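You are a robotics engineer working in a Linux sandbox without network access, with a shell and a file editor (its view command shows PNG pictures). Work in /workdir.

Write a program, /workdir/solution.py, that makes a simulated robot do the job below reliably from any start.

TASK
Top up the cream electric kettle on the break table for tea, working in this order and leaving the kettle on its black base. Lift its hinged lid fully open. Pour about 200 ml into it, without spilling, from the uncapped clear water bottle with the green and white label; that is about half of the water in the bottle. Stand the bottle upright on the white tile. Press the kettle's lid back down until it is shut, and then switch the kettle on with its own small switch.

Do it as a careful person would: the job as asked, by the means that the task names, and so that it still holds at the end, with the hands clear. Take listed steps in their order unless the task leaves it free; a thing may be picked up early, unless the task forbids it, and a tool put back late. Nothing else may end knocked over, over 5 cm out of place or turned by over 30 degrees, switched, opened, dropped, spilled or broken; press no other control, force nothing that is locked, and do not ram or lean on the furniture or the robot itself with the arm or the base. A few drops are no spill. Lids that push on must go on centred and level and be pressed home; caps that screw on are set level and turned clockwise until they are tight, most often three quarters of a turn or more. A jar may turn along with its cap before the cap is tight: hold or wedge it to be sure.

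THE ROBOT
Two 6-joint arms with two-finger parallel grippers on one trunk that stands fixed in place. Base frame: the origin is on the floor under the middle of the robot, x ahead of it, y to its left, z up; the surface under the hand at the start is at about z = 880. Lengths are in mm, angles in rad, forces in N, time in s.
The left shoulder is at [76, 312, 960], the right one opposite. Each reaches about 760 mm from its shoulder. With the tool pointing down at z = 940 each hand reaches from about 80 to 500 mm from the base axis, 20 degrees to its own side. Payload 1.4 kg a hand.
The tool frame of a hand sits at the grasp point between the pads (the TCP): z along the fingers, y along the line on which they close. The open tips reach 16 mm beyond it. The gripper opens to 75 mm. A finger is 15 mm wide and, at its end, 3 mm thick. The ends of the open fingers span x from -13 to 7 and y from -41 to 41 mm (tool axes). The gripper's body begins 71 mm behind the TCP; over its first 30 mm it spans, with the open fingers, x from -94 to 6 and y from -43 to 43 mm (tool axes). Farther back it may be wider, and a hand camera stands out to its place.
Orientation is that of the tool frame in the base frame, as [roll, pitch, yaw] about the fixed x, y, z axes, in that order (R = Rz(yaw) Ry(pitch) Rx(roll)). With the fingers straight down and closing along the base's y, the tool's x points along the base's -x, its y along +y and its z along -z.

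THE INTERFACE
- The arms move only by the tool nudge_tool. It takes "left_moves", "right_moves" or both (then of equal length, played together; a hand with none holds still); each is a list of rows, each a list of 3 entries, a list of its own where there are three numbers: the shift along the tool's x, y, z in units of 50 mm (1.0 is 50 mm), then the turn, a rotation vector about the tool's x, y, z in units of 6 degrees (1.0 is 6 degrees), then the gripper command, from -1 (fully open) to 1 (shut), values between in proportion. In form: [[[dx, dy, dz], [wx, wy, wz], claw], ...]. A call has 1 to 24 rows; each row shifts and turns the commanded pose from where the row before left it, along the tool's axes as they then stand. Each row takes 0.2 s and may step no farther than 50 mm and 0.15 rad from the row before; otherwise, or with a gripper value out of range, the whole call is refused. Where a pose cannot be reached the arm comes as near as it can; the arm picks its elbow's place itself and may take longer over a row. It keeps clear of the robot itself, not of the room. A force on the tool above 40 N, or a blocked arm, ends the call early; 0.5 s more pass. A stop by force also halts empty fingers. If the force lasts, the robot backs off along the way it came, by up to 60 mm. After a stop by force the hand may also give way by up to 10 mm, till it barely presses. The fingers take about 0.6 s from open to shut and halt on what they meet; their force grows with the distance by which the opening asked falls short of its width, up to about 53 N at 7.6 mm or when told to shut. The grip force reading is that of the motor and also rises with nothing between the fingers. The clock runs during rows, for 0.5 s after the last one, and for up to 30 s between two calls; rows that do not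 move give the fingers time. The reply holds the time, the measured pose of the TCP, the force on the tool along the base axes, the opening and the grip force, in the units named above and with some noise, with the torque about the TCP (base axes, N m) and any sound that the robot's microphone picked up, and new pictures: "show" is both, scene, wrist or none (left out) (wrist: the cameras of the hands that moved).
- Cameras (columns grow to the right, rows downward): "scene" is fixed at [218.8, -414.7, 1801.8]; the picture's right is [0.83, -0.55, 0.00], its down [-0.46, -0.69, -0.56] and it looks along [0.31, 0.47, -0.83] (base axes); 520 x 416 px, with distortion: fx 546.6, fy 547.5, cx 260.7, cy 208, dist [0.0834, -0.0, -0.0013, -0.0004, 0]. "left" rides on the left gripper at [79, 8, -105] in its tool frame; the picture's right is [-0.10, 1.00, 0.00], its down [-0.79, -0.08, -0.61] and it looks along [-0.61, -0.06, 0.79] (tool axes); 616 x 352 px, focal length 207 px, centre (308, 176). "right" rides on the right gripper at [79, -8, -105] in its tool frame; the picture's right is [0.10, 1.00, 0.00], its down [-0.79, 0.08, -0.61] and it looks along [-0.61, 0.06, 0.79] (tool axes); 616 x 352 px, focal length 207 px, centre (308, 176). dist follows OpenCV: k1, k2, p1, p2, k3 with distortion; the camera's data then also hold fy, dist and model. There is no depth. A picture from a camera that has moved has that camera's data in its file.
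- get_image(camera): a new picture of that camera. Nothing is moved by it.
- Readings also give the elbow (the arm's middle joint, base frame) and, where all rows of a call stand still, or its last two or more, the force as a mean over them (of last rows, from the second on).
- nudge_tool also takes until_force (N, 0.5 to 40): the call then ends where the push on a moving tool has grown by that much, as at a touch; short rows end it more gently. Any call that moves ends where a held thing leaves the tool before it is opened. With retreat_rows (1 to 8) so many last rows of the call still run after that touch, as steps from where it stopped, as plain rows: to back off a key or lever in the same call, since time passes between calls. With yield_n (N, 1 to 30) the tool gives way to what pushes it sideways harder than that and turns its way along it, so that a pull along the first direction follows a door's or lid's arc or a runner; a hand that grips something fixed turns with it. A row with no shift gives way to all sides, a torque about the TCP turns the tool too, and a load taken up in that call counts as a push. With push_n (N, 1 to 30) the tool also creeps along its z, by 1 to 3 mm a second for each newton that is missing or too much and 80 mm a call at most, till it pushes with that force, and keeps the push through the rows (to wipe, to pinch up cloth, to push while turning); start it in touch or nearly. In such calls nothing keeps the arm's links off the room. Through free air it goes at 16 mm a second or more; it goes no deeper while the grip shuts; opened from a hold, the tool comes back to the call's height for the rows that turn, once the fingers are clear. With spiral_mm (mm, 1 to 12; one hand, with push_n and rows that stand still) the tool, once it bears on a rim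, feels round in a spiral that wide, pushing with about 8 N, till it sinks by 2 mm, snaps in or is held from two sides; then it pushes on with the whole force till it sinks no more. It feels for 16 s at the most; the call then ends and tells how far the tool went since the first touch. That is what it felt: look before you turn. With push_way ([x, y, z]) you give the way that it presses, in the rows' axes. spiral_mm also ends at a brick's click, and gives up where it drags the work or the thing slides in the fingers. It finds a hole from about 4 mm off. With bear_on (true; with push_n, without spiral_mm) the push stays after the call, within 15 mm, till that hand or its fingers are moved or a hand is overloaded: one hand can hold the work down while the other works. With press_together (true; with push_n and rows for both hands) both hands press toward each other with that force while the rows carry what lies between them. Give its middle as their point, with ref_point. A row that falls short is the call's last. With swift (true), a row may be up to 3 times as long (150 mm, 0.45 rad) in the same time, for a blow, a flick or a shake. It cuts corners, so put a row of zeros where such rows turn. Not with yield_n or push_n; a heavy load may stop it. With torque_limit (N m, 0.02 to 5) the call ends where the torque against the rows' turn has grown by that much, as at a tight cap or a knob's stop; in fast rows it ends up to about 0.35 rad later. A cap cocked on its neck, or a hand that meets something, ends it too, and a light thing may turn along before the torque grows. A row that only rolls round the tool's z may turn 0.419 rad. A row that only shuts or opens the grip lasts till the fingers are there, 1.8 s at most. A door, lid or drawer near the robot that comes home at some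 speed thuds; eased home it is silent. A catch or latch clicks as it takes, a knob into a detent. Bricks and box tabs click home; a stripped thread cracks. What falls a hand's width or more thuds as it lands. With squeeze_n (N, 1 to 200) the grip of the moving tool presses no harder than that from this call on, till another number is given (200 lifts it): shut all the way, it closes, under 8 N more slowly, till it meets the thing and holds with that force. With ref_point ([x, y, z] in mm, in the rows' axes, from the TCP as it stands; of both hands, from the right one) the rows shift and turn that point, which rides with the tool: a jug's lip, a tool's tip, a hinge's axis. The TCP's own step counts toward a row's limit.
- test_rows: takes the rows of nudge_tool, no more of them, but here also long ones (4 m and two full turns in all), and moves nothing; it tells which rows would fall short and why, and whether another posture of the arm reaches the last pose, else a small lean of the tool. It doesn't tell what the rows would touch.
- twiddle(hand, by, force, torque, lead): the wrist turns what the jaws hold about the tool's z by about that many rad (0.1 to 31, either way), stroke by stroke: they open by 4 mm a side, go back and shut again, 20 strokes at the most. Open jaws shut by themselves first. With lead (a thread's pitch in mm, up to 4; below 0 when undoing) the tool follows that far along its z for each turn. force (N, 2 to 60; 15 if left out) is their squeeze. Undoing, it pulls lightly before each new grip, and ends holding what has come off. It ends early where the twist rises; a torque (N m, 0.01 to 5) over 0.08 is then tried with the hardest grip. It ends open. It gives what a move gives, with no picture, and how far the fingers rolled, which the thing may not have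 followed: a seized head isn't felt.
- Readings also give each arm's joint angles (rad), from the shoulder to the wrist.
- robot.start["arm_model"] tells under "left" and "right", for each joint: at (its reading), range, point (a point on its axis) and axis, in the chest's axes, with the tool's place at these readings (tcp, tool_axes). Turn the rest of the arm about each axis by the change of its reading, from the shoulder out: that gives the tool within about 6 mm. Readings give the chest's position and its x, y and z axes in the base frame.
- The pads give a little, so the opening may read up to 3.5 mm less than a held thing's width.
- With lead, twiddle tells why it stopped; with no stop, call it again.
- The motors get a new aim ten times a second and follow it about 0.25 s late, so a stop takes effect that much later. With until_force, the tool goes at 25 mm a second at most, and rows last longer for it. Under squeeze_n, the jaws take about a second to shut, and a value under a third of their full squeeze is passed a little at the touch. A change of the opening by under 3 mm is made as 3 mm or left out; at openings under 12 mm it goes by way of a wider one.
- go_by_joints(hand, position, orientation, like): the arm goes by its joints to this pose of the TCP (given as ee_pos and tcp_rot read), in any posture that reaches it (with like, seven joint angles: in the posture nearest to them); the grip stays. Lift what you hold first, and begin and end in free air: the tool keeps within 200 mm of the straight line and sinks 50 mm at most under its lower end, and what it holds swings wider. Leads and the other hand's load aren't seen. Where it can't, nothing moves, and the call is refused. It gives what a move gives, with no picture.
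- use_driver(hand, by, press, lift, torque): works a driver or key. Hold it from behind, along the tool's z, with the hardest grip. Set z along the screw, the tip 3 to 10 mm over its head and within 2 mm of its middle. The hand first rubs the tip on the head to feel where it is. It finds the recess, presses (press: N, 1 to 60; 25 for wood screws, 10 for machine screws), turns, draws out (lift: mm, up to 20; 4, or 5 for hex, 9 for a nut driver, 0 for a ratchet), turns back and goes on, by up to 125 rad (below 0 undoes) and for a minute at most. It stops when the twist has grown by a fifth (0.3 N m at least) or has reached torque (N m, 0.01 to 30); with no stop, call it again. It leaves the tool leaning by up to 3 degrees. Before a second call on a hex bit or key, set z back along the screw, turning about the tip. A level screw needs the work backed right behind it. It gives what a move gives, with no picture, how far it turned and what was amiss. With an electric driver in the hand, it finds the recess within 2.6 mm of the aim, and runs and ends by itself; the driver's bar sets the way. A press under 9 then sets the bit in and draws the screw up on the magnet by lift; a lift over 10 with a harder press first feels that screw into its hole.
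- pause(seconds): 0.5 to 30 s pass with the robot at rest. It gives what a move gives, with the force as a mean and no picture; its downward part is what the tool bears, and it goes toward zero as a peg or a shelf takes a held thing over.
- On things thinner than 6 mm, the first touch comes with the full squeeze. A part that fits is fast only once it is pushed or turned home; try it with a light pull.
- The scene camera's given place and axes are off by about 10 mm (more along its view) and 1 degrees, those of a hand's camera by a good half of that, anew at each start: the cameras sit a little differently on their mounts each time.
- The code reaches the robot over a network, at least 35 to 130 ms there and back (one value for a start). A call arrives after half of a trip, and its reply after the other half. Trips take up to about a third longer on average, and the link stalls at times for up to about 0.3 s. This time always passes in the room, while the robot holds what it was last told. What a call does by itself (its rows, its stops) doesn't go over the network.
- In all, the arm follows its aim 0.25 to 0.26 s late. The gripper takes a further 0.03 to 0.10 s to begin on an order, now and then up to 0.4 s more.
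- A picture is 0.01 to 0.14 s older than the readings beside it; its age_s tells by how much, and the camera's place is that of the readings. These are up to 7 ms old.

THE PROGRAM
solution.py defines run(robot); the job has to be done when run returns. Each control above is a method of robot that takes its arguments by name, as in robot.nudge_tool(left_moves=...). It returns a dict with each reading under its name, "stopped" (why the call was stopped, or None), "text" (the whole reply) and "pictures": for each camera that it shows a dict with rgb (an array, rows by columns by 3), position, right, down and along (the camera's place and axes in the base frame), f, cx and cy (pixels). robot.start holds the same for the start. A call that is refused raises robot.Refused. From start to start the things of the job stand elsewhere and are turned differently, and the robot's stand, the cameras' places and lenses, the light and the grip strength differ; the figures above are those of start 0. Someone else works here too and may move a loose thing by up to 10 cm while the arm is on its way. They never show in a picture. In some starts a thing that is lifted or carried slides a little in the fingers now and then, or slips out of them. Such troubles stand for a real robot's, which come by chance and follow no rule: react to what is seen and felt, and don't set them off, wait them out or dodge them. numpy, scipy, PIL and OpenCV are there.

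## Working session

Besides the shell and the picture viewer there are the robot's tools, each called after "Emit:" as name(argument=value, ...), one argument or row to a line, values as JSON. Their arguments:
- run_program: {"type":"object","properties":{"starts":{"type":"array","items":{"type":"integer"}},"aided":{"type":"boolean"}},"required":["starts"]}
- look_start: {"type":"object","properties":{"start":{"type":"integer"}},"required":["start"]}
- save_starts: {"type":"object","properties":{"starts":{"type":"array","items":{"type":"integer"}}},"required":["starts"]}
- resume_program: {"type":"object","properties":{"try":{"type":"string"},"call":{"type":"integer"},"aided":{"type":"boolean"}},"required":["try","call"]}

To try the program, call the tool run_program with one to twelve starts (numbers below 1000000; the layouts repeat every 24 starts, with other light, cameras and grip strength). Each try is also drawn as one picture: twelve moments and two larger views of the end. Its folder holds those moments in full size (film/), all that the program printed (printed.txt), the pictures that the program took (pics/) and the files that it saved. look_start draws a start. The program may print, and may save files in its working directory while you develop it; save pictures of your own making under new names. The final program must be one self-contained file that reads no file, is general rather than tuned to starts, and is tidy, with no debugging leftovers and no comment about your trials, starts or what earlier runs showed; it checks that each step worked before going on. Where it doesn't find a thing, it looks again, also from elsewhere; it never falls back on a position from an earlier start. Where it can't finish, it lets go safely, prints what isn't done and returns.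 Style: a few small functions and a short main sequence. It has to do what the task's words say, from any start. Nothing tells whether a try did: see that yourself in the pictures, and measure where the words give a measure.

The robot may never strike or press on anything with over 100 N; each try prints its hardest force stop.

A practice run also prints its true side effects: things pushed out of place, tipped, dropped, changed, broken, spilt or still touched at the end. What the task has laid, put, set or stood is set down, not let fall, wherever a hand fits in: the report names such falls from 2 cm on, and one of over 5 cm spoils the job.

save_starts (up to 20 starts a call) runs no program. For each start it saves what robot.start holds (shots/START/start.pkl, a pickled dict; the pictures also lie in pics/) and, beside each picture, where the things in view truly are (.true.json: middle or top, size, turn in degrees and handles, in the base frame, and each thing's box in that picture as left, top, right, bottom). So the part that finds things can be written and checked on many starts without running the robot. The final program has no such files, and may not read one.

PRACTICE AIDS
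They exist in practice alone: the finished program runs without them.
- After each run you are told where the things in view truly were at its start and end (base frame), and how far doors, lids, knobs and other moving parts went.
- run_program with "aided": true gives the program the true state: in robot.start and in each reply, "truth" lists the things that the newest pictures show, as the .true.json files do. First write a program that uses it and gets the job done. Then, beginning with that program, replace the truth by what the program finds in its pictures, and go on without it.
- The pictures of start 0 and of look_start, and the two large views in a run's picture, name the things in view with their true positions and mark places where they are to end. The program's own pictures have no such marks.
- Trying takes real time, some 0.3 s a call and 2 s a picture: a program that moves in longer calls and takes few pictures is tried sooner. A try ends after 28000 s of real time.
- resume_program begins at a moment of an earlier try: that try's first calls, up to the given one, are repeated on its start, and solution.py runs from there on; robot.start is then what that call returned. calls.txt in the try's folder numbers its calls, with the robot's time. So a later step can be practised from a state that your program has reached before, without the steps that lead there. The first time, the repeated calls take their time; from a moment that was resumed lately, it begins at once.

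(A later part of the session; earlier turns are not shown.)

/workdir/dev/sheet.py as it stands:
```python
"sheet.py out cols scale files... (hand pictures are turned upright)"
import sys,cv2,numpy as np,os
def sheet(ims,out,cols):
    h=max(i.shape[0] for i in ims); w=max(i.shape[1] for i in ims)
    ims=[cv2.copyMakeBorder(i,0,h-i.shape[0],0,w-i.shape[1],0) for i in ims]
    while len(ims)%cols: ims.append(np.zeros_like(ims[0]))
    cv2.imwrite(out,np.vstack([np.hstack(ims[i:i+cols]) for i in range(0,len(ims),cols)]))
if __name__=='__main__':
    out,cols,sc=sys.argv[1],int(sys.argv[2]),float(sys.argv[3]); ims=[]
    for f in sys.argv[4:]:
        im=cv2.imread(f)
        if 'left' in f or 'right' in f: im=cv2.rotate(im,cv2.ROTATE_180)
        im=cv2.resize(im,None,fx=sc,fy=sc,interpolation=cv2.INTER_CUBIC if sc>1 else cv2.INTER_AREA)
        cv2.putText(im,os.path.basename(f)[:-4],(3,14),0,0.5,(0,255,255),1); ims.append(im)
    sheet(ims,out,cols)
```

```bash
cd /workdir; cat solution.py | sed -n 1,400p | tail -150; cat dev/tab.py; cat dev/tags.py; cat dev/ov.py; cat dev/rect.py
```

```text
import numpy as np, pickle
from scipy.spatial.transform import Rotation as Rot
from scipy.optimize import least_squares
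J=[0,1,3,4,5,6]
def rv(v): return Rot.from_rotvec(v).as_matrix()
class Kin:
    def __init__(s,start,side):
        m=start['arm_model'][side]
        s.at=np.array(m['at'])[J]; s.rng=np.array(m['range'])[J]
        c=np.array(start['chest position'])
        s.pt=np.array(m['point'])[J]+c; s.ax=np.array(m['axis'])[J]; s.ax/=np.linalg.norm(s.ax,axis=1)[:,None]
        s.tcp=np.array(m['tcp'])+c; s.R=np.array(m['tool_axes']).T
    def fk(s,q,links=False):
        R=np.eye(3); t=np.zeros(3); P=[];A=[]
        for i in range(6):
            P.append(R@s.pt[i]+t); A.append(R@s.ax[i])
            Ri=rv(s.ax[i]*(q[i]-s.at[i]))
            t=t+R@(s.pt[i]-Ri@s.pt[i]); R=R@Ri
        if links: return R@s.tcp+t,R@s.R,np.array(P),np.array(A)
        return R@s.tcp+t,R@s.R
    def ik(s,p,R,q0=None):
        q=np.array(q0 if q0 is not None else [0,0.5,2.0,0,1.57,0],float)
        for it in range(100):
            pp,RR,P,A=s.fk(q,True)
            e=np.r_[p-pp,200*Rot.from_matrix(R@RR.T).as_rotvec()]
            if np.linalg.norm(e)<0.01: break
            Jm=np.vstack([np.cross(A,pp-P).T,200*A.T])
            dq=Jm.T@np.linalg.solve(Jm@Jm.T+25*np.eye(6),e)
            dq*=min(1,0.3/np.abs(dq).max())
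            q=np.clip(q+dq,s.rng[:,0],s.rng[:,1])
        return q,np.linalg.norm(e)
def toolR(yaw,pitch,roll=0):
    "yaw heading, pitch below horizontal, roll about z (deg)"
    y,p,r=np.radians([yaw,pitch,roll])
    z=np.array([np.cos(y)*np.cos(p),np.sin(y)*np.cos(p),-np.sin(p)]); yy=np.array([-np.sin(y),np.cos(y),0])
    return np.c_[np.cross(yy,z),yy,z]@rv([0,0,r])

import cv2,time
np.set_printoptions(precision=1,suppress=True,linewidth=170)
BIAS=np.zeros(6); LOG=[]; KP=np.array([80,80,80,10,10,10.])
def keep(r,tag):
    r=dict(r); r['tag']=tag; LOG.append(r); pickle.dump(LOG,open('log.pkl','wb'))
def dbg(*a): print(*a,file=open('dbg.txt','a'))
class Arm:
    def __init__(s,robot,side,off=np.zeros(6)):
        s.robot=robot; s.side=side; s.k=Kin(robot.start if 'arm_model' in robot.start else pickle.load(open('/workdir/shots/11/start.pkl','rb')),side); s.off=np.radians(off); s.read(robot.start); s.cp,s.cR=s.rp.copy(),s.rR.copy(); s.grip=-1; s.bias=np.zeros(6); s.w=0; s.com=np.zeros(3); s.push=np.zeros(3)
    def read(s,r):
        s.last=r; s.rp=np.array(r[s.side+'_ee_pos']); s.rR=Rot.from_euler('xyz',r[s.side+'_tcp_rot']).as_matrix()
        s.q=s.k.ik(s.rp,s.rR,np.array(r[s.side+'_joint angles'])[J])[0]; s.p,s.R=s.k.fk(s.q+s.off)
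    def rows(s,poses,step,turn):
        rows=[]; q=s.q
        for p,R in poses:
            q,e=s.k.ik(np.array(p,float),R,q)
            if e>1: dbg('UNREACH',p,e)
            s.goal=q-s.off; _,_,P,A=s.k.fk(q,True); c=p+R@s.com
            s.qc=q-s.off+s.bias+(np.cross(A,c-P)@[0,0,s.w]+np.cross(A,p-P)@s.push)/1000/KP; p,R=s.k.fk(s.qc)
            w=Rot.from_matrix(s.cR.T@R).as_rotvec(); d=p-s.cp
            n=max(1,int(np.ceil(max(np.linalg.norm(d)/step,np.linalg.norm(w)/turn))))
            for i in range(n):
                rows.append([(s.cR.T@d/n/50).tolist(),(np.degrees(w)/n/6).tolist(),s.grip]); s.cR=s.cR@rv(w/n)
            s.cp=p
        return rows
    def go(s,poses,step=30,turn=0.12,show='none',tag='',hold=1,fine=0,**kw):
        rows=s.rows(poses,step,turn)+[[[0,0,0],[0,0,0],s.grip]]*hold
        for i in range(0,len(rows),24):
            r=s.robot.nudge_tool(**{s.side+'_moves':rows[i:i+24]},show=show if i+24>=len(rows) and not fine else 'none',**kw); s.read(r)
            if r['stopped']: dbg('STOP',r['stopped']); s.cp,s.cR=s.rp.copy(),s.rR.copy(); break
        p,R=poses[-1]
        dbg(tag,s.side,'t',r['t'],'p',s.p,'err',s.p-p,'rot',np.degrees(Rot.from_matrix(s.R@R.T).as_rotvec()),'F',r[s.side+'_ft_force'],'open',r[s.side+'_opening'],r[s.side+'_gripper_force'],[l for l in r['text'].split('\n') if 'sound' in l or 'hear' in l])
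        if fine:
            s.bias=s.bias+0.8*(s.goal-s.q); r=s.go(poses[-1:],show=show,tag=tag,fine=fine-1); s.bias=np.zeros(6); return r
        keep(dict(r,qc=s.qc,q=s.q),tag)
        return r
    def stay(s,n=3,grip=None,show='none',tag='',**kw):
        if grip is not None: s.grip=grip
        r=s.robot.nudge_tool(**{s.side+'_moves':[[[0,0,0],[0,0,0],s.grip]]*n},show=show,**kw); s.read(r); keep(r,tag)
        dbg(tag,'stay t',r['t'],'p',s.p,'F',r[s.side+'_ft_force'],'open',r[s.side+'_opening'],r[s.side+'_gripper_force'],r['stopped'])
        return r
def thing(r,n): return next((t for t in r['truth'] if t['name']==n),{})
def run(robot):
    keep(robot.start,'start'); dbg(list(robot.start))
    A=Arm(robot,'right',[0,0.3,0,-0.5,-1.28,-2.42])
    L=Arm(robot,'left'); L.go([([237,463,1150],toolR(43,60)),([400,200,1170],toolR(-25,45)),([530,130,1130],toolR(-45,35))],tag='obs')
    K=np.array([720,-152,880.]); B=np.array([524,-68,880.]); G=B+[0,0,105]; R=toolR(27,15)
    knob=K+[0,13,236]; piv=K+[0,-62,215]
    R=toolR(12,5); A.go([([430,-260,1150],toolR(10,40)),(knob-150*R[:,2]+[0,0,10],R)],tag='k150')
    A.grip=-0.2
    for d in [80,0]: A.go([(knob-d*R[:,2],R)],step=15,tag=f'k{d}',fine=2)
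    A.stay(6,1,tag='kgrip',squeeze_n=20)
    P=[(piv+rv([np.radians(a),0,0])@(knob-piv),rv([np.radians(a),0,0])@R) for a in range(5,86,5)]; A.go(P,step=8,turn=0.09,tag='lid'); P=P[-1]
    A.stay(4,0,tag='krel'); A.go([(P[0]-100*P[1][:,2],P[1])],tag='back'); R=toolR(27,15); h=toolR(27,0)[:,2]; A.grip=-1
    A.go([(G-130*h+[0,0,150],toolR(27,30)),(G-130*h,R)],tag='b130')
    for d in [60,0]: A.go([(G-d*h,R)],step=15,tag=f'b{d}',fine=2)
    A.stay(6,1,tag='bgrip',squeeze_n=200)
    def snap(tag):
        r=robot.get_image(camera='left'); keep(r,tag+'_L'); dbg('   kettle',thing(r,'kettle').get('centre'),'bottle',thing(r,'water bottle'))
    def weigh(pose,tag,n=4):
        for i in range(n):
            for sg in (1,-1):
                A.bias=sg*np.radians([0,0,0,-2.5,0,0]); rows=A.rows([pose],8,0.03); A.bias=np.zeros(6); rows+=A.rows([pose],5,0.011)
                for j in range(0,len(rows),24): robot.nudge_tool(right_moves=rows[j:j+24])
                r=robot.pause(seconds=0.5); A.read(r); keep(dict(r,qc=A.qc,q=A.q,sg=sg),tag)
    A.w=4.3; A.com=R.T@[0,0,-35]
    A.go([(G+[0,0,30],R)],step=5,tag='lift'); snap('lift')
    A.go([(G+[0,0,80],R)],step=10,tag='lift'); weigh((G+[0,0,80],R),'w_up')

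    A.go([(G+[0,0,150],toolR(27,30))],step=10,tag='lift'); weigh((G+[0,0,150],toolR(27,30)),'w_up2')
    A.go([(G+[0,0,20],R)],step=10,tag='down',fine=1)
    for z in (10,5,0,-4): A.go([(G+[0,0,z],R)],step=3,tag='down')
    for w in (3,2,1,0): A.w=w; A.go([(G,R)],step=3,tag='unload')
    A.stay(4,-1,tag='rel'); A.go([(G-130*h,R),(G-130*h+[0,0,150],toolR(27,30))],tag='away'); snap('away')
    R=toolR(12,5); A.grip=1
    def arc(a,lift):
        Q=rv([np.radians(a),0,0]); return piv+Q@(knob+[0,0,lift]-piv),Q@R
    P=arc(82,22); A.go([(P[0]-120*P[1][:,2],P[1])],show='wrist',tag='c0'); A.go([P],step=15,show='both',tag='c1',fine=1)
    for a in (75,60,40,20,10,0):
        r=A.go([arc(a,12)],step=5,turn=0.06,show='scene',tag=f'c{a}'); dbg('   lid',thing(r,'kettle lid').get('now'),r['text'].split('chest axes')[1][50:])
    for f in (2,5):
        A.push=np.array([0,0,-f]); r=A.go([arc(0,10)],step=5,turn=0.06,show='both',tag=f'press{f}'); dbg('   lid',thing(r,'kettle lid').get('now'),r['text'].split('chest axes')[1][50:])
    snap('press'); A.push=np.zeros(3); P=arc(0,25); A.go([P,(P[0]-130*R[:,2],R)],step=15,show='wrist',tag='cback')
    S=K+[-101,-58,42]; R=toolR(15,42); tip=R@[5,0,15]
    A.go([(S-tip+[-70,-20,120],R),(S-tip+[-50,-15,50],R)],show='wrist',tag='s0')
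    A.go([(S-tip+[0,0,12],R)],step=10,show='wrist',tag='s1',fine=2); snap('s1')
    for z,f in [(5,0),(0,0),(-5,0),(-10,0),(-10,1),(-10,2),(-10,3),(-10,4),(-10,6)]:
        A.push=np.array([0,0,-f]); r=A.go([(S-tip+[0,0,z],R)],step=4,show='scene',tag=f's{z}_{f}'); dbg('   sw',thing(r,'kettle switch').get('now'),r['text'].split('chest axes')[1][50:])
    A.push=np.zeros(3); A.go([(S-tip+[0,0,12],R)],step=10,show='wrist',tag='s2'); snap('s2')
    A.go([(S-tip+[-50,-15,50],R)],show='wrist',tag='s3')
    r=robot.pause(seconds=10); dbg(r['text'].split('chest axes')[1][50:]); A.stay(1,show='both',tag='s4')
import pickle,json,numpy as np
def truth(s):
    T={}
    for c in ['left','right','scene']:
        for t in json.load(open(f'/workdir/shots/{s}/pics/000_{c}.true.json'))['things']:
            T[t['name']]=t
    return T
if __name__=='__main__':
  names=set()
  for s in range(24):
    T=truth(s); d=pickle.load(open(f'shots/{s}/start.pkl','rb'))
    names|=set(T)
    g=lambda n,k:T[n].get(k) if n in T else None
    i=lambda v:[int(x) for x in v] if v is not None else None
    print(s,'base',i(g('kettle base','centre')),'ky',g('kettle','yaw'),'ksz',i(g('kettle','size')),'bot',i(g('water bottle','centre')),i(g('water bottle','size')),'tile',i(g('white wall tile','centre')),g('white wall tile','yaw'),'sw',i(g('kettle switch','handles')[0]),g('kettle switch','axis'),'cup',i(g('paper cup','centre')),'mw',i(g('microwave door','pivot')))
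    print('     R',d['right_ee_pos'],d['right_tcp_rot'],'L',d['left_ee_pos'],'cam',d['scene']['position'] if 'scene' in d else d['pictures']['scene']['position'], d['chest position'])
  print(names)
"tags.py run out cols scale tag[:cam[:x0,y0,x1,y1]]..."
import sys,pickle,cv2,numpy as np
sys.path.insert(0,'/workdir/dev')
from sheet import sheet
L=pickle.load(open(sys.argv[1]+'/log.pkl','rb')); sc=float(sys.argv[4]); ims=[]
for a in sys.argv[5:]:
    t=a.split(':'); e=L[int(t[0])] if t[0].isdigit() else [e for e in L if e['tag']==t[0]][-1]
    cam=t[1] if len(t)>1 and t[1] else [c for c in e['pictures'] if c!='scene'][0]
    im=e['pictures'][cam]['rgb'][:,:,::-1]
    if cam!='scene': im=cv2.rotate(im,cv2.ROTATE_180)
    if len(t)>2: x0,y0,x1,y1=map(int,t[2].split(',')); im=im[y0:y1,x0:x1]
    im=cv2.resize(im,None,fx=sc,fy=sc,interpolation=cv2.INTER_CUBIC if sc>1 else cv2.INTER_AREA); cv2.putText(im,t[0]+' '+e['tag'],(3,14),0,0.5,(0,255,255),1); ims.append(im)
sheet(ims,sys.argv[2],int(sys.argv[3]))
import pickle,sys,cv2,numpy as np
sys.path.insert(0,'/workdir/dev')
from sheet import sheet
def proj(c,P):
    P=np.atleast_2d(P)-c['position']; x=P@c['right']; y=P@c['down']; z=P@c['along']; x=x/z;y=y/z
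    if 'dist' in c:
        k1,k2,p1,p2,k3=c['dist']; r2=x*x+y*y; k=1+k1*r2+k2*r2*r2+k3*r2**3
        x,y=x*k+2*p1*x*y+p2*(r2+2*x*x),y*k+p1*(r2+2*y*y)+2*p2*x*y
    return np.c_[c['f']*x+c['cx'],c.get('fy',c['f'])*y+c['cy']]
def circ(c,r,z,n=48):
    a=np.linspace(0,2*np.pi,n); return np.c_[c[0]+r*np.cos(a),c[1]+r*np.sin(a),np.full(n,z)]
if __name__=='__main__':
  L=pickle.load(open(sys.argv[1]+'/log.pkl','rb')); ims=[]
  for e in L:
    if e['tag'] not in sys.argv[2:]: continue
    for n,c in e['pictures'].items():
        if n=='scene': continue
        S=1.3; im=cv2.resize(c['rgb'][:,:,::-1],None,fx=S,fy=S,interpolation=cv2.INTER_CUBIC)
        K=(720,-102);B=(568,-82)
        for P in [circ(K,89.5,880),circ(K,89.5,900),circ(K,60,1092),circ((720,-89),10,1118),circ(B,32,880),circ(B,14,1093)]:
            cv2.polylines(im,[(proj(c,P)*S).astype(np.int32)],True,(0,0,255),1)
        ims.append(cv2.rotate(im,cv2.ROTATE_180))
  print(L[5]['truth'] if 0 else '')
  sheet(ims,'/workdir/v/a.png',2)
import sys,pickle,cv2,numpy as np
sys.path.insert(0,'/workdir/dev')
from kin import *
from ov import proj
from sheet import sheet
d=np.pi/180
def calib_cam(e,k,x,side='right'):
    c=dict(e['pictures'][side]); q=np.array(e[side+'_joint angles'])[J]; p,Rt,P,A=k.fk(q,True); t=c['position']
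    w=x[:6]@A+Rt@x[9:12]; t=t+(x[:6,None]*np.cross(A,t-P)).sum(0)+Rt@x[6:9]; Q=rv(w)
    c.update(position=t,right=Q@c['right'],down=Q@c['down'],along=Q@c['along']); return c
def rect(c,o,u,v,U,V,S,grid=10):
    a,b=np.meshgrid(np.arange(U[0],U[1],1/S),np.arange(V[1],V[0],-1/S))
    m=proj(c,(np.array(o)+a[...,None]*u+b[...,None]*v).reshape(-1,3)).reshape(*a.shape,2).astype(np.float32)-0.5
    im=cv2.remap(np.ascontiguousarray(c['rgb'][:,:,::-1]),m[...,0],m[...,1],cv2.INTER_CUBIC); im=(255*(im/255.)**0.7).astype(np.uint8)
    for x in range(int(U[0]//grid+1)*grid,U[1],grid):
        for y in range(int(V[0]//grid+1)*grid,V[1],grid): cv2.circle(im,(int((x-U[0])*S),int((V[1]-y)*S)),1,(0,0,255) if x%50 or y%50 else (255,0,0),-1)
        if x%(2*grid)==0: cv2.putText(im,str(x),(int((x-U[0])*S)-10,im.shape[0]-4),0,0.35,(0,255,255),1)
    for y in range(int(V[0]//grid+1)*grid,V[1],grid): cv2.putText(im,str(y),(0,int((V[1]-y)*S)+4),0,0.35,(0,255,255),1)
    return im
if __name__=='__main__':
    L=pickle.load(open('runs/005_start11/log.pkl','rb')); k=Kin(L[0],'right'); x=np.array([0,.3*d,0,-.5*d,-1.28*d,-2.42*d,-2.74,1.62,.08,-.03*d,-.41*d,-.2*d])
    g=lambda t: calib_cam([e for e in L if e['tag']==t][-1],k,x); Y=np.array([0,-1,0.]);Z=np.array([0,0,1.]); K=[720,-152,880]
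    def face(c,o): n=np.array(o)-c['position']; return np.array([n[1],-n[0],0])/np.hypot(*n[:2])
    L2=pickle.load(open('runs/004_start11/log.pkl','rb')); V=[e for e in L2 if e['tag']=='v']
    B=[524,-68,880]
    ims=[rect(g('k150'),K,Y,Z,(-90,150),(110,260),3),rect(g('back'),K,Y,Z,(-90,150),(190,340),3),rect(g('bgrip'),K,Y,Z,(-90,150),(-20,240),3),rect(calib_cam(V[10],k,x),K,Y,Z,(-90,150),(-20,240),3)]
    cv2.imwrite('v/a.png',np.vstack([np.hstack(ims[:2]),np.hstack(ims[2:])]))
    ims=[rect(c,B,face(c,B),Z,(-45,45),(-20,230),3.5) for c in [g('b130'),g('b60'),calib_cam(V[3],k,x),calib_cam(V[14],k,x)]]
    cv2.imwrite('v/b.png',np.hstack(ims))
```

```bash
cd /workdir; python dev/tab.py | cut -c1-260; cat dev/ba.py; cat dev/wan.py; cat dev/reach.py
```

```text
0 base [720, -102, 891] ky -90.0 ksz [219, 156, 196] bot [568, -82, 986] [64, 64, 213] tile [433, -68, 884] -130.0 sw [619, -160, 922] [0.5, -0.87, 0.0] cup [620, 150, 936] mw [314, -322, 1015]
     R [387.4, -219.6, 1035.8] [3.007, 0.487, 3.117] L [237.1, 463.1, 1034.7] cam [ 218.8 -414.7 1801.8] [0.1, -0.1, 960.0]
1 base None ky -90.0 ksz [219, 156, 196] bot [456, -51, 986] [64, 64, 213] tile [461, -257, 884] -107.0 sw [669, -260, 922] [0.5, -0.87, 0.0] cup [670, 50, 936] mw [364, -422, 1015]
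     R [305.5, -299.8, 884.5] [3.135, 0.002, -3.14] L [307.5, 297.9, 885.3] cam [ 279.1  723.7 1589.3] [-0.1, -0.2, 960.1]
2 base None ky -90.0 ksz [219, 156, 196] bot [623, -99, 986] [64, 64, 213] tile [456, -112, 884] -39.0 sw [669, -260, 922] [0.5, -0.87, 0.0] cup [670, 50, 936] mw [364, -422, 1015]
     R [306.4, -299.9, 884.8] [3.136, 0.005, -3.14] L [302.5, 302.3, 889.6] cam [ 386.9 -796.  1591.6] [-0.0, 0.1, 960.2]
3 base None ky -90.0 ksz [219, 156, 196] bot [646, -54, 986] [64, 64, 213] tile [489, -120, 884] 138.0 sw [669, -260, 922] [0.5, -0.87, 0.0] cup [670, 50, 936] mw [364, -422, 1015]
     R [308.6, -302.0, 884.6] [-3.136, 0.014, -3.142] L [306.9, 298.5, 885.6] cam [ 305.7 -680.  1731.3] [-0.1, -0.1, 960.0]
4 base [720, -202, 891] ky -90.0 ksz [219, 156, 196] bot [540, -171, 986] [64, 64, 213] tile [361, -157, 884] 116.0 sw [619, -260, 922] [0.5, -0.87, 0.0] cup [620, 50, 936] mw [314, -422, 1015]
     R [496.9, -297.7, 1035.8] [3.138, 0.503, -3.133] L [305.7, 300.5, 1032.8] cam [ 272.8  481.2 1808.1] [-0.1, -0.0, 960.0]
5 base [720, -152, 891] ky -90.0 ksz [219, 156, 196] bot [429, 54, 986] [64, 64, 213] tile [383, -143, 884] 95.0 sw [619, -210, 922] [0.5, -0.87, 0.0] cup [620, 100, 936] mw [314, -372, 1015]
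     R [496.3, -298.9, 1038.2] [-3.131, 0.506, -3.131] L [237.8, 461.4, 1034.4] cam [ 421.2  861.4 1567.3] [-0.0, 0.1, 960.0]
6 base [720, -152, 891] ky -90.0 ksz [219, 156, 196] bot [564, -112, 986] [64, 64, 213] tile [426, -196, 884] 99.0 sw [619, -210, 922] [0.5, -0.87, 0.0] cup [620, 100, 936] mw [314, -372, 1015]
     R [497.7, -296.9, 1038.6] [3.138, 0.51, -3.131] L [306.4, 302.7, 1033.5] cam [ 414.8 -136.3 1962. ] [-0.0, 0.1, 960.0]
7 base None ky -90.0 ksz [219, 156, 196] bot [554, 143, 986] [64, 64, 213] tile [412, 42, 884] 166.0 sw [619, -10, 922] [0.5, -0.87, 0.0] cup [620, 300, 936] mw [314, -172, 1015]
     R [239.5, -461.7, 1149.3] [-2.77, 0.344, -3.065] L [235.9, 463.0, 1034.3] cam [ 219.2   26.1 2082.6] [0.0, -0.0, 959.9]
8 base None ky -90.0 ksz [219, 156, 196] bot [581, -63, 986] [64, 64, 213] tile [443, -101, 884] 72.0 sw [669, -260, 922] [0.5, -0.87, 0.0] cup [670, 50, 936] mw [364, -422, 1015]
     R [306.7, -299.7, 884.7] [3.133, 0.005, -3.141] L [308.4, 298.3, 885.7] cam [  88.1 -352.4 1861.7] [-0.1, 0.1, 960.0]
9 base [720, -252, 891] ky -90.0 ksz [219, 156, 196] bot [461, -18, 986] [64, 64, 213] tile [399, -158, 884] 39.0 sw [619, -310, 922] [0.5, -0.87, 0.0] cup [620, 0, 936] mw [314, -472, 1015]
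     R [495.9, -303.1, 1034.4] [-3.131, 0.496, -3.14] L [237.0, 462.9, 1034.5] cam [  36.  -440.6 1824.2] [-0.0, -0.1, 960.2]
10 base [720, -152, 891] ky -90.0 ksz [219, 156, 196] bot [567, 1, 986] [64, 64, 213] tile [522, -161, 884] -113.0 sw [619, -210, 922] [0.5, -0.87, 0.0] cup [620, 100, 936] mw [314, -372, 1015]
     R [496.0, -297.3, 1036.9] [3.138, 0.503, -3.131] L [238.5, 460.9, 1034.0] cam [  43.6 -277.3 1844.1] [-0.1, 0.1, 960.1]
11 base [720, -152, 891] ky -90.0 ksz [219, 156, 196] bot [524, -68, 986] [64, 64, 213] tile [366, -132, 884] 63.0 sw [619, -210, 922] [0.5, -0.87, 0.0] cup [620, 100, 936] mw [314, -372, 1015]
     R [497.1, -297.1, 1037.7] [3.14, 0.508, -3.131] L [237.0, 463.9, 1034.7] cam [  35.8  -30.5 1491.3] [-0.0, 0.0, 960.0]
12 base [720, -152, 891] ky -90.0 ksz [219, 156, 196] bot [582, 1, 986] [64, 64, 213] tile [512, -184, 884] -173.0 sw [619, -210, 922] [0.5, -0.87, 0.0] cup [620, 100, 936] mw [314, -372, 1015]
     R [497.3, -296.6, 1037.0] [3.136, 0.508, -3.131] L [305.9, 300.5, 996.5] cam [ -58.3 -360.5 2107.3] [-0.2, -0.1, 960.1]
13 base [720, -252, 891] ky -90.0 ksz [219, 156, 196] bot [589, -99, 986] [64, 64, 213] tile [408, -86, 884] -43.0 sw [619, -310, 922] [0.5, -0.87, 0.0] cup [620, 0, 936] mw [314, -472, 1015]
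     R [496.6, -297.7, 1035.8] [3.141, 0.501, -3.13] L [305.8, 297.9, 1032.9] cam [   9.9 -679.8 1458.1] [0.1, 0.0, 960.0]
14 base [720, -102, 891] ky -90.0 ksz [219, 156, 196] bot [533, -66, 986] [64, 64, 213] tile [506, 46, 884] -3.0 sw [619, -160, 922] [0.5, -0.87, 0.0] cup None mw [314, -322, 1015]
     R [387.7, -222.3, 1035.7] [3.005, 0.485, 3.107] L [236.9, 463.7, 1034.6] cam [ 460.7  -87.2 2020.5] [0.0, -0.2, 960.0]
15 base [720, -152, 891] ky -90.0 ksz [219, 156, 196] bot [572, -112, 986] [64, 64, 213] tile [365, -183, 884] 127.0 sw [619, -210, 922] [0.5, -0.87, 0.0] cup [620, 100, 936] mw [314, -372, 1015]
     R [496.3, -296.9, 1036.7] [3.138, 0.502, -3.131] L [236.5, 463.4, 1035.0] cam [ 123.1  150.3 1978.9] [-0.0, -0.1, 959.9]
16 base [720, -152, 891] ky -90.0 ksz [219, 156, 196] bot [503, 46, 986] [64, 64, 213] tile [489, -140, 884] 133.0 sw [619, -210, 922] [0.5, -0.87, 0.0] cup [620, 100, 936] mw [314, -372, 1015]
     R [493.9, -297.2, 1036.7] [3.134, 0.494, 3.14] L [235.8, 459.2, 1034.9] cam [ 252.2  -73.3 2016.4] [-0.0, -0.1, 960.2]
17 base [720, -202, 891] ky -90.0 ksz [219, 156, 196] bot [559, -134, 986] [64, 64, 213] tile [447, -28, 884] -73.0 sw [619, -260, 922] [0.5, -0.87, 0.0] cup [620, 50, 936] mw [314, -422, 1015]
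     R [495.5, -300.3, 1033.1] [3.135, 0.492, -3.14] L [238.0, 464.8, 1035.4] cam [ 220.2   -4.3 2026.6] [-0.1, 0.0, 960.1]
18 base [720, -102, 891] ky -90.0 ksz [219, 156, 196] bot [556, 12, 986] [64, 64, 213] tile [425, 22, 884] -67.0 sw [619, -160, 922] [0.5, -0.87, 0.0] cup None mw [314, -322, 1015]
     R [382.9, -222.6, 1033.3] [3.025, 0.468, 3.121] L [236.5, 463.1, 1034.5] cam [ 235.7  693.8 1757.6] [-0.1, -0.2, 960.0]
19 base [720, -152, 891] ky -90.0 ksz [219, 156, 196] bot [518, -45, 986] [64, 64, 213] tile [443, -153, 884] -180.0 sw [619, -210, 922] [0.5, -0.87, 0.0] cup [620, 100, 936] mw None
     R [497.0, -297.0, 1038.0] [3.136, 0.508, -3.133] L [236.7, 463.2, 1034.7] cam [ 449.2 -115.4 2033. ] [0.2, -0.1, 960.0]
20 base [720, -202, 891] ky -90.0 ksz [219, 156, 196] bot [598, -44, 986] [64, 64, 213] tile [420, -237, 884] 105.0 sw [619, -260, 922] [0.5, -0.87, 0.0] cup [620, 50, 936] mw [314, -422, 1015]
     R [497.0, -298.3, 1035.9] [3.14, 0.503, -3.135] L [305.3, 300.4, 1032.9] cam [ 373.3  685.6 1599.4] [-0.2, 0.0, 960.0]
21 base [720, -152, 891] ky -90.0 ksz [219, 156, 196] bot [537, -92, 986] [64, 64, 213] tile [452, 26, 884] -29.0 sw [619, -210, 922] [0.5, -0.87, 0.0] cup [620, 100, 936] mw [314, -372, 1015]
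     R [495.6, -299.6, 1035.4] [-3.135, 0.497, -3.135] L [236.3, 463.2, 1034.4] cam [  77.6 -402.2 1795.7] [0.0, 0.0, 959.9]
22 base [720, -202, 891] ky -90.0 ksz [219, 156, 196] bot [511, -52, 986] [64, 64, 213] tile [462, -220, 884] -46.0 sw [619, -260, 922] [0.5, -0.87, 0.0] cup [620, 50, 936] mw [314, -422, 1015]
     R [496.2, -298.0, 1035.6] [3.14, 0.499, -3.135] L [237.5, 462.6, 1034.1] cam [ 164.7  124.1 2014.8] [0.1, 0.2, 960.1]
23 base [720, -152, 891] ky -90.0 ksz [219, 156, 196] bot [465, -76, 986] [64, 64, 213] tile [419, -200, 884] -160.0 sw [619, -210, 922] [0.5, -0.87, 0.0] cup [620, 100, 936] mw [314, -372, 1015]
     R [498.2, -296.8, 1038.7] [3.138, 0.513, -3.131] L [305.9, 299.7, 1032.0] cam [ 285.   503.  1781.9] [0.1, -0.1, 960.1]
{'kettle switch', 'kettle', 'kettle base', 'dish towel', 'microwave timer dial', 'kettle cord', 'kettle plug', 'white wall tile', 'microwave power dial', 'microwave cord', 'kettle lid', 'microwave door', 'paper cup', 'teaspoon', 'microwave turntable', 'microwa
import sys,pickle,cv2,numpy as np,time,itertools
sys.path.insert(0,'/workdir/dev')
from kin import *
np.set_printoptions(precision=2,suppress=True,linewidth=170)
def finger_mask(side):
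    m=np.full((352,616),255,np.uint8)
    P=np.array([[245,150],[258,150],[256,290],[362,290],[360,160],[374,160],[482,280],[430,352],[170,352],[122,295]])
    if side=='left': P[:,0]=616-P[:,0]
    cv2.fillPoly(m,[P],0); return cv2.erode(m,np.ones((9,9)))
def feats(c,side):
    g=cv2.cvtColor(c['rgb'],cv2.COLOR_RGB2GRAY)
    k,d=cv2.SIFT_create(contrastThreshold=0.015,enable_precise_upscale=True).detectAndCompute(g,finger_mask(side))
    d=np.sqrt(d/d.sum(1,keepdims=True))
    u=np.array([p.pt for p in k]); return (u+0.5-[c['cx'],c['cy']])/c['f'],d
def camRT(c): return np.array([c['right'],c['down'],c['along']]).T,np.array(c['position'])
def tracks(C,F):
    par={}
    def find(a):
        while par.setdefault(a,a)!=a: a=par[a]
        return a
    for i,j in itertools.combinations(range(len(C)),2):
        S=F[i][1]@F[j][1].T; b=S.argmax(1); s2=np.partition(S,-2,1)[:,-2:]
        ok=(np.sqrt(2-2*s2[:,1].clip(0,1))<0.75*np.sqrt(2-2*s2[:,0].clip(0,1)))&(S.argmax(0)[b]==np.arange(len(b)))
        a=np.nonzero(ok)[0]; b=b[a]
        if len(a)<15: continue
        E,m=cv2.findEssentialMat(F[i][0][a],F[j][0][b],np.eye(3),cv2.USAC_MAGSAC,0.999,1.0/207)
        if E is None or m.sum()<12: continue
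        for x,y in zip(a[m[:,0]>0],b[m[:,0]>0]): par[find((i,x))]=find((j,y))
    G={}
    for a in list(par): G.setdefault(find(a),[]).append(a)
    return [g for g in G.values() if len(g)>=3 and len({i for i,_ in g})==len(g)]
def triang(poses,vi,pi,uv,n):
    A=np.zeros((n,3,3)); b=np.zeros((n,3))
    Rs=np.array([p[0] for p in poses]); ts=np.array([p[1] for p in poses])
    d=np.einsum('nij,nj->ni',Rs[vi],np.c_[uv,np.ones(len(uv))]); d/=np.linalg.norm(d,axis=1)[:,None]
    M=np.eye(3)-d[:,:,None]*d[:,None,:]; np.add.at(A,pi,M); np.add.at(b,pi,np.einsum('nij,nj->ni',M,ts[vi]))
    return np.linalg.solve(A+1e-9*np.eye(3),b[...,None])[...,0]
def solve(posef,sig,vi,pi,uv,n,x0=None,X=None,its=25,extra=None):
    x=np.zeros(len(sig)) if x0 is None else x0.copy()
    if X is None: X=triang(posef(x),vi,pi,uv,n)
    for it in range(its):
        P=posef(x); Rs=np.array([p[0] for p in P]); ts=np.array([p[1] for p in P])
        D=np.zeros((len(P),6,len(x)))
        for k in range(len(x)):
            y=x.copy(); y[k]+=1e-3*sig[k]; Q=posef(y)
            R2=np.array([p[0] for p in Q]); t2=np.array([p[1] for p in Q]); W=np.einsum('nji,njk->nik',Rs,R2)
            D[:,:3,k]=np.einsum('nji,nj->ni',Rs,t2-ts); D[:,3:,k]=np.c_[W[:,2,1]-W[:,1,2],W[:,0,2]-W[:,2,0],W[:,1,0]-W[:,0,1]]/2
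            D[:,:,k]/=1e-3*sig[k]
        Y=np.einsum('nji,nj->ni',Rs[vi],X[pi]-ts[vi]); z=np.maximum(Y[:,2:],30); r=(Y[:,:2]/z-uv)*207
        Jy=np.zeros((len(r),2,3)); Jy[:,0,0]=Jy[:,1,1]=207/z[:,0]; Jy[:,:,2]=-207*Y[:,:2]/z**2
        JX=Jy@Rs[vi].transpose(0,2,1); Jc=np.concatenate([-Jy,np.cross(Jy,Y[:,None,:])],2)@D[vi]
        c=max(0.7,8*0.7**it); e=np.linalg.norm(r,axis=1); w=1/(1+(e/c)**2)/0.4**2*(Y[:,2]>60)
        U=np.einsum('n,nai,naj->ij',w,Jc,Jc,optimize=True)+np.diag(1/sig**2); g=np.einsum('n,nai,na->i',w,Jc,r)+x/sig**2
        V=np.zeros((n,3,3)); np.add.at(V,pi,w[:,None,None]*(JX.transpose(0,2,1)@JX)); V+=1e-5*np.eye(3)
        W=np.zeros((n,3,len(x))); np.add.at(W,pi,w[:,None,None]*(JX.transpose(0,2,1)@Jc))
        h=np.zeros((n,3)); np.add.at(h,pi,w[:,None]*np.einsum('nai,na->ni',JX,r))
        Vi=np.linalg.inv(V); VW=Vi@W; S=U-np.einsum('nai,naj->ij',W,VW,optimize=True)
        dx=-np.linalg.solve(S,g-np.einsum('nai,na->i',VW,h)); x+=dx; X=X-np.einsum('nab,nb->na',Vi,h)-VW@dx
    return x,X,e,np.sqrt(np.diag(np.linalg.inv(S)))
if __name__=='__main__':
  for run in sys.argv[1:]:
    L=pickle.load(open(run+'/log.pkl','rb')); k=Kin(L[0],'right'); V=[e for e in L if e['tag']=='v']; C=[e['pictures']['right'] for e in V]
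    F=[feats(c,'right') for c in C]; T=tracks(C,F); print(run,[len(f[0]) for f in F],len(T))
    vi=np.array([i for g in T for i,_ in g]); pi=np.array([n for n,g in enumerate(T) for _ in g]); uv=np.array([F[i][0][a] for g in T for i,a in g])
    Q=[np.array(e['right_joint angles'])[J] for e in V]; LK=[k.fk(q,True) for q in Q]; CT=[camRT(c) for c in C]
    def posef(x):
        out=[]
        for i,((R,t),(p,Rt,P,A)) in enumerate(zip(CT,LK)):
            w=x[:6]@A; d=(x[:6,None]*np.cross(A,t-P)).sum(0)+Rt@x[6:9]; w=w+Rt@x[9:12]
            if len(x)>12: d=d+x[12+6*i:15+6*i]; w=w+x[15+6*i:18+6*i]
            out.append((rv(w)@R,t+d))
        return out
    d=np.pi/180; sig=np.r_[[0.3*d,1*d,2*d,2*d,2*d,2*d],[4]*3,[.5*d]*3]
    x,X,e,sd=solve(posef,sig,vi,pi,uv,len(T)); u=np.r_[[d]*6,1,1,1,[d]*3]
    print('rigid',x/u,'sd',sd/u,'med',np.median(e),(e<1).mean())
    x2,X,e,sd=solve(posef,np.r_[sig,np.tile([1.5]*3+[.5*d]*3,len(V))],vi,pi,uv,len(T),np.r_[x,np.zeros(6*len(V))],X,14)
    print('free',x2[:12]/u,'sd',sd[:12]/u,'med',np.median(e),(e<1).mean()); res=x2[12:].reshape(-1,6)/[1,1,1,d,d,d]; print(res.std(0))
    pickle.dump((posef(x2),X,vi,pi,uv,e),open(run+'/ba.pkl','wb'))
    if run==sys.argv[1]: print(np.c_[res,np.degrees(np.diff([Q[0]]+Q,axis=0))])
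import sys,pickle; sys.path.insert(0,'/workdir/dev')
from kin import *
np.set_printoptions(precision=2,suppress=True,linewidth=170)
L=pickle.load(open(sys.argv[1]+'/log.pkl','rb')); side='right'; k=Kin(L[0],side); G={}
for e in L:
    if 'sg' not in e: continue
    p,R,P,A=k.fk(e['q'],True); tau=np.cross(A,p-P)@np.array(e[side+'_mean force'])/1000+A@np.array(e[side+'_moment'])
    lev=np.cross(A,p-35*np.array([0,0,1])-P)@[0,0,-1]/1000
    G.setdefault(e['tag'],[]).append(np.r_[e['sg'],np.degrees(e['q']-e['qc']),tau[1:4],e[side+'_mean force'][2],lev[1:4]])
for t,v in G.items():
    v=np.array(v); m=v.mean(0); print(t,'dq4',v[:,4],'dq',m[1:7],'tau',m[7:10],'kp',m[7:10]/np.radians(m[2:5]),'Fz %.2f'%m[10],'g',np.radians(m[2:5])*[80,80,10]/m[11:]/9.81*1000)
import sys; sys.path.insert(0,'/workdir/dev')
from kin import *
np.set_printoptions(precision=2,suppress=True,linewidth=170)
d=pickle.load(open('/workdir/shots/0/start.pkl','rb'))
for side,K in [('left',(720,48)),('right',(720,48)),('right',(770,-202)),('right',(720,-102)),('right',(720,-252))]:
    k=Kin(d,side); K=np.array([*K,880.]); knob=K+[0,13,236]; piv=K+[0,-62,215]; print(side,K)
    for depth in (0,7):
      for pitch in (-6,0,6):
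        row=[]
        for yaw in range(-30,41,10):
            R=toolR(yaw,pitch); worst=[]
            for a in (0,30,60,85):
                Q=rv([np.radians(a),0,0]); q,e=k.ik(piv+Q@(knob-depth*R[:,2]-piv),Q@R,[0,.5,1.2,0,1.57,0]); worst.append(q[2] if e<1 else -e)
            row.append(min(worst))
        print('  depth',depth,'pitch',pitch,np.array(row))
```

```bash
cd /workdir; python dev/tags.py runs/005_start11 v/a.png 2 1.0 k150 k80 k40 k0 lid85 back b130 b60; python -c "
import pickle
d=pickle.load(open('shots/11/start.pkl','rb'))
print(d['arm_model']); print({k:v for k,v in d['pictures']['right'].items() if k!='rgb'});print({k:v for k,v in d['pictures']['scene'].items() if k!='rgb'}); print(d['text'])
"; cat shots/11/pics/000_scene.true.json | head -c 3500
```

```text
{'left': {'at': [-0.63146, 0.02321, 0.0, 1.58406, 1.52594, 1.58214, -0.62762], 'range': [[-2.58309, 3.01942], [-1.53589, 2.05949], [0.0, 0.0], [0.03491, 3.05433], [-1.53589, 1.53589], [0.03491, 3.10669], [-2.05949, 2.05949]], 'point': [[60.0, 300.0, -40.9], [76.2, 311.8, 0.0], [76.2, 311.8, 0.0], [81.1, 315.4, 263.9], [280.5, 461.2, 315.0], [312.9, 484.9, 241.3], [281.0, 462.1, 205.7]], 'axis': [[0.0, 0.0, -1.0], [-0.5903, 0.8072, 0.0], [0.0, 0.0, 0.0], [-0.5903, 0.8072, 0.0], [-0.5903, 0.8072, 0.0], [0.8072, 0.5903, 0.0084], [-0.0001, -0.0142, 0.9999]], 'slides': [False, False, False, False, False, False, False], 'tcp': [237.0, 463.8, 74.7], 'tool_axes': [[-1.0, -0.0039, -0.0001], [-0.0039, 0.9999, 0.0142], [0.0001, 0.0142, -0.9999]]}, 'right': {'at': [0.00506, 0.36565, 0.0, 1.19415, 1.07477, 1.56573, -0.00489], 'range': [[-2.58309, 3.01942], [-1.53589, 2.05949], [0.0, 0.0], [0.03491, 3.05433], [-1.53589, 1.53589], [0.03491, 3.10669], [-2.05949, 2.05949]], 'point': [[60.0, -300.0, -40.9], [80.0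, -299.9, 0.0], [80.0, -299.9, 0.0], [174.4, -299.4, 246.5], [418.7, -298.2, 309.2], [489.2, -297.8, 263.7], [471.8, -297.7, 213.7]], 'axis': [[0.0, 0.0, 1.0], [-0.0051, 1.0, 0.0], [0.0, 0.0, 0.0], [-0.0051, 1.0, 0.0], [-0.0051, 1.0, 0.0], [-0.8742, -0.0044, -0.4856], [0.4855, 0.0075, -0.8742]], 'slides': [False, False, False, False, False, False, False], 'tcp': [496.9, -297.2, 77.8], 'tool_axes': [[-0.8741, -0.0093, -0.4856], [-0.0117, 0.9999, 0.0021], [0.4855, 0.0075, -0.8742]]}}
{'position': array([ 377.7, -305.5, 1091. ]), 'right': array([-0.0964,  0.9943, -0.0459]), 'down': array([0.3899, 0.0802, 0.9173]), 'along': array([ 0.9158,  0.0705, -0.3954]), 'f': 207.2, 'cx': 308.0, 'cy': 176.0, 'age_s': 0.024}
{'position': array([  35.8,  -30.5, 1491.3]), 'right': array([-0.3498, -0.9368,  0.    ]), 'down': array([-0.7124,  0.266 , -0.6495]), 'along': array([ 0.6084, -0.2272, -0.7604]), 'f': 215.0, 'cx': 260.7, 'cy': 208.0, 'fy': 215.4, 'dist': array([ 0.0834, -0.    , -0.0013, -0.0004,  0.    ]), 'model': 'radial', 'age_s': 0.042}
t: 0.0
left_ee_pos: [237.0, 463.9, 1034.7]
left_tcp_rot: [3.127, 0.0, -3.138]
left_ft_force: [0.8, -0.4, 0.3]
left_moment: [0.03, 0.02, -0.01]
left_opening: 75.0
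left_gripper_force: 0.1
left_joint angles: [-0.632, 0.023, 0.0, 1.585, 1.525, 1.583, -0.628]
left_elbow: [81.0, 314.9, 1224.1]
right_ee_pos: [497.1, -297.1, 1037.7]
right_tcp_rot: [3.14, 0.508, -3.131]
right_ft_force: [0.0, -0.5, -0.5]
right_moment: [0.04, -0.04, -0.03]
right_opening: 75.0
right_gripper_force: 0.1
right_joint angles: [0.005, 0.367, 0.0, 1.194, 1.075, 1.566, -0.005]
right_elbow: [173.8, -299.1, 1207.1]
chest position: [-0.0, 0.0, 960.0]
chest axes: [[1.0, 0.0, 0.0], [0.0, 1.0, 0.0], [0.0, 0.0, 1.0]]
head pan, tilt: [-0.358, 0.864]
{"time_s": 0.0, "things": [{"name": "kettle lid", "centre": [721.0, -155.0, 1095.0], "handles": [[720.0, -139.0, 1118.0]], "moves": "turns", "axis": [1.0, 0.0, 0.0], "pivot": [720.0, -214.0, 1095.0], "now": -0.0, "shut_open": [0.0, 82.0], "box": [208, 116, 242, 137]}, {"name": "water bottle", "centre": [524.0, -68.0, 986.0], "size": [64.0, 64.0, 213.0], "yaw": -76.0, "tilt": 0, "foot_top_z": [880.0, 1093.0], "box": [205, 164, 230, 221]}, {"name": "kettle", "centre": [720.0, -183.0, 994.0], "size": [219.0, 156.0, 196.0], "yaw": -90.0, "tilt": 0, "foot_top_z": [896.0, 1092.0], "handles": [[720.0, -277.0, 1009.0]], "box": [199, 122, 261, 184]}, {"name": "white wall tile", "centre": [366.0, -132.0, 884.0], "size": [150.0, 75.0, 8.0], "yaw": 63.0, "tilt": 0, "foot_top_z": [880.0, 888.0], "box": [227, 232, 277, 258]}, {"name": "kettle switch", "centre": [623.0, -208.0, 918.0], "handles": [[619.0, -210.0, 922.0]], "moves": "turns", "axis": [0.5, -0.87, 0.0], "pivot": [657.0, -188.0, 918.0], "now": 0.0, "shut_open": [0.0, 14.0], "box": [242, 175, 254, 183]}, {"name": "teaspoon", "centre": [450.0, 470.0, 887.0], "size": [140.0, 29.0, 14.0], "yaw": -170.0, "tilt": 0, "foot_top_z": [880.0, 894.0], "handles": [[469.0, 473.0, 887.0]], "box":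 [4, 269, 25, 318]}, {"name": "enamel mug", "centre": [440.0, 320.0, 920.0], "size": [118.0, 86.0, 80.0], "yaw": -120.0, "tilt": 0, "foot_top_z": [880.0, 960.0], "handles": [[412.0, 271.0, 931.0]], "box": [42, 244, 103, 289]}, {"name": "microwave door", "centre": [328.0, -544.0, 1021.0], "handles": [[276.0, -689.0, 1021.0]], "moves": "turns", "axis": [0.0, 0.0, -1.0], "pivot": [314.0, -372.0, 1015.0], "now": 0.0, "shut_open": [0.0, 100.0], "box": [322, 137, 473, 235]}, {"name": "kettle base", "centre": [720.0, -152.0, 891.0], "size": [179.0, 179.0, 23.0], "yaw": -90.0, "tilt": 0, "foot_top_z": [880.0, 903.0], "box": [207, 163, 252, 189]}, {"name": "microwave cord", "centre": [785.0, -380.0, 909.0], "corners": [[690.0, -488.0, 902.0], [870.0, -330.0, 1002.0], [864.0, -328.0, 911.0], [675.0, -480.0, 920.0]], "top_z": 1019.0, "box": [257, 118, 283, 162]}, {"name": "enamel mug", "centre": [440.0, 180.0, 920.0], "size": [118.0, 86.0, 80.0], "yaw": -180.0, "tilt": 0, "foot_top_z": [880.0, 960.0], "handles": [[383.0, 180.0, 931.0]], "box": [116, 226, 160, 269]}, {"name": "microwave plug", "centre": [878.0, -330.0, 1050.0], "size": [32.0, 34.0, 40.0], "yaw": -90.0, "tilt": 90, "foot_top_z": [1033.0, 1067.0], "box": [253, 104, 261, 118]}, {"name": "ham sandwich", "centre": [600.0, 530.0, 898.0], "corners": [[558.0, 476.0, 886.0], [660.0, 492.0, 894.0], [642.0, 584.0, 911.0], [542.0, 566.0, 911.0]], "top_z": 916.0, "box": [-13, 225, 31, 271]}, {"name": "dish towel", "centre": [613.0, 397.0, 881.0], "corners": [[675.0, 296.0, 881.0], [682.0, 493.0, 881.0], [543.0, 501.0, 881.0], [537.0, 304.0, 881.0]], "top_z": 883.0, "own_corners": [[543.0, 501.0, 881.0], [537.0, 304.0, 881.0], [675.0, 296.0, 881.0], [682.0, 493.0, 881.0]], "lies_open": 1.0, "box": [16, 210, 108, 264]}, {"name": "kettle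 cord", "centre": [849.0, -94.0, 919.0], "corners": [[820.0, -172.0, 888.0], [872.0, -60.0, 953.0], [853.0, -57.0, 890.0], [797.0, -170.0, 891.0]], "top_z": 1019.0, "box": [193, 129, 208, 161]}, {"name": "paper cup", "centre": [620.0, 100.0, 936.0], "size": [90.0, 88.0, 112.0], "yaw": -180.0, "tilt": 0, "foot_top_z": [880.0, 992.0], "box": [143, 175, 178, 213]}]}
```

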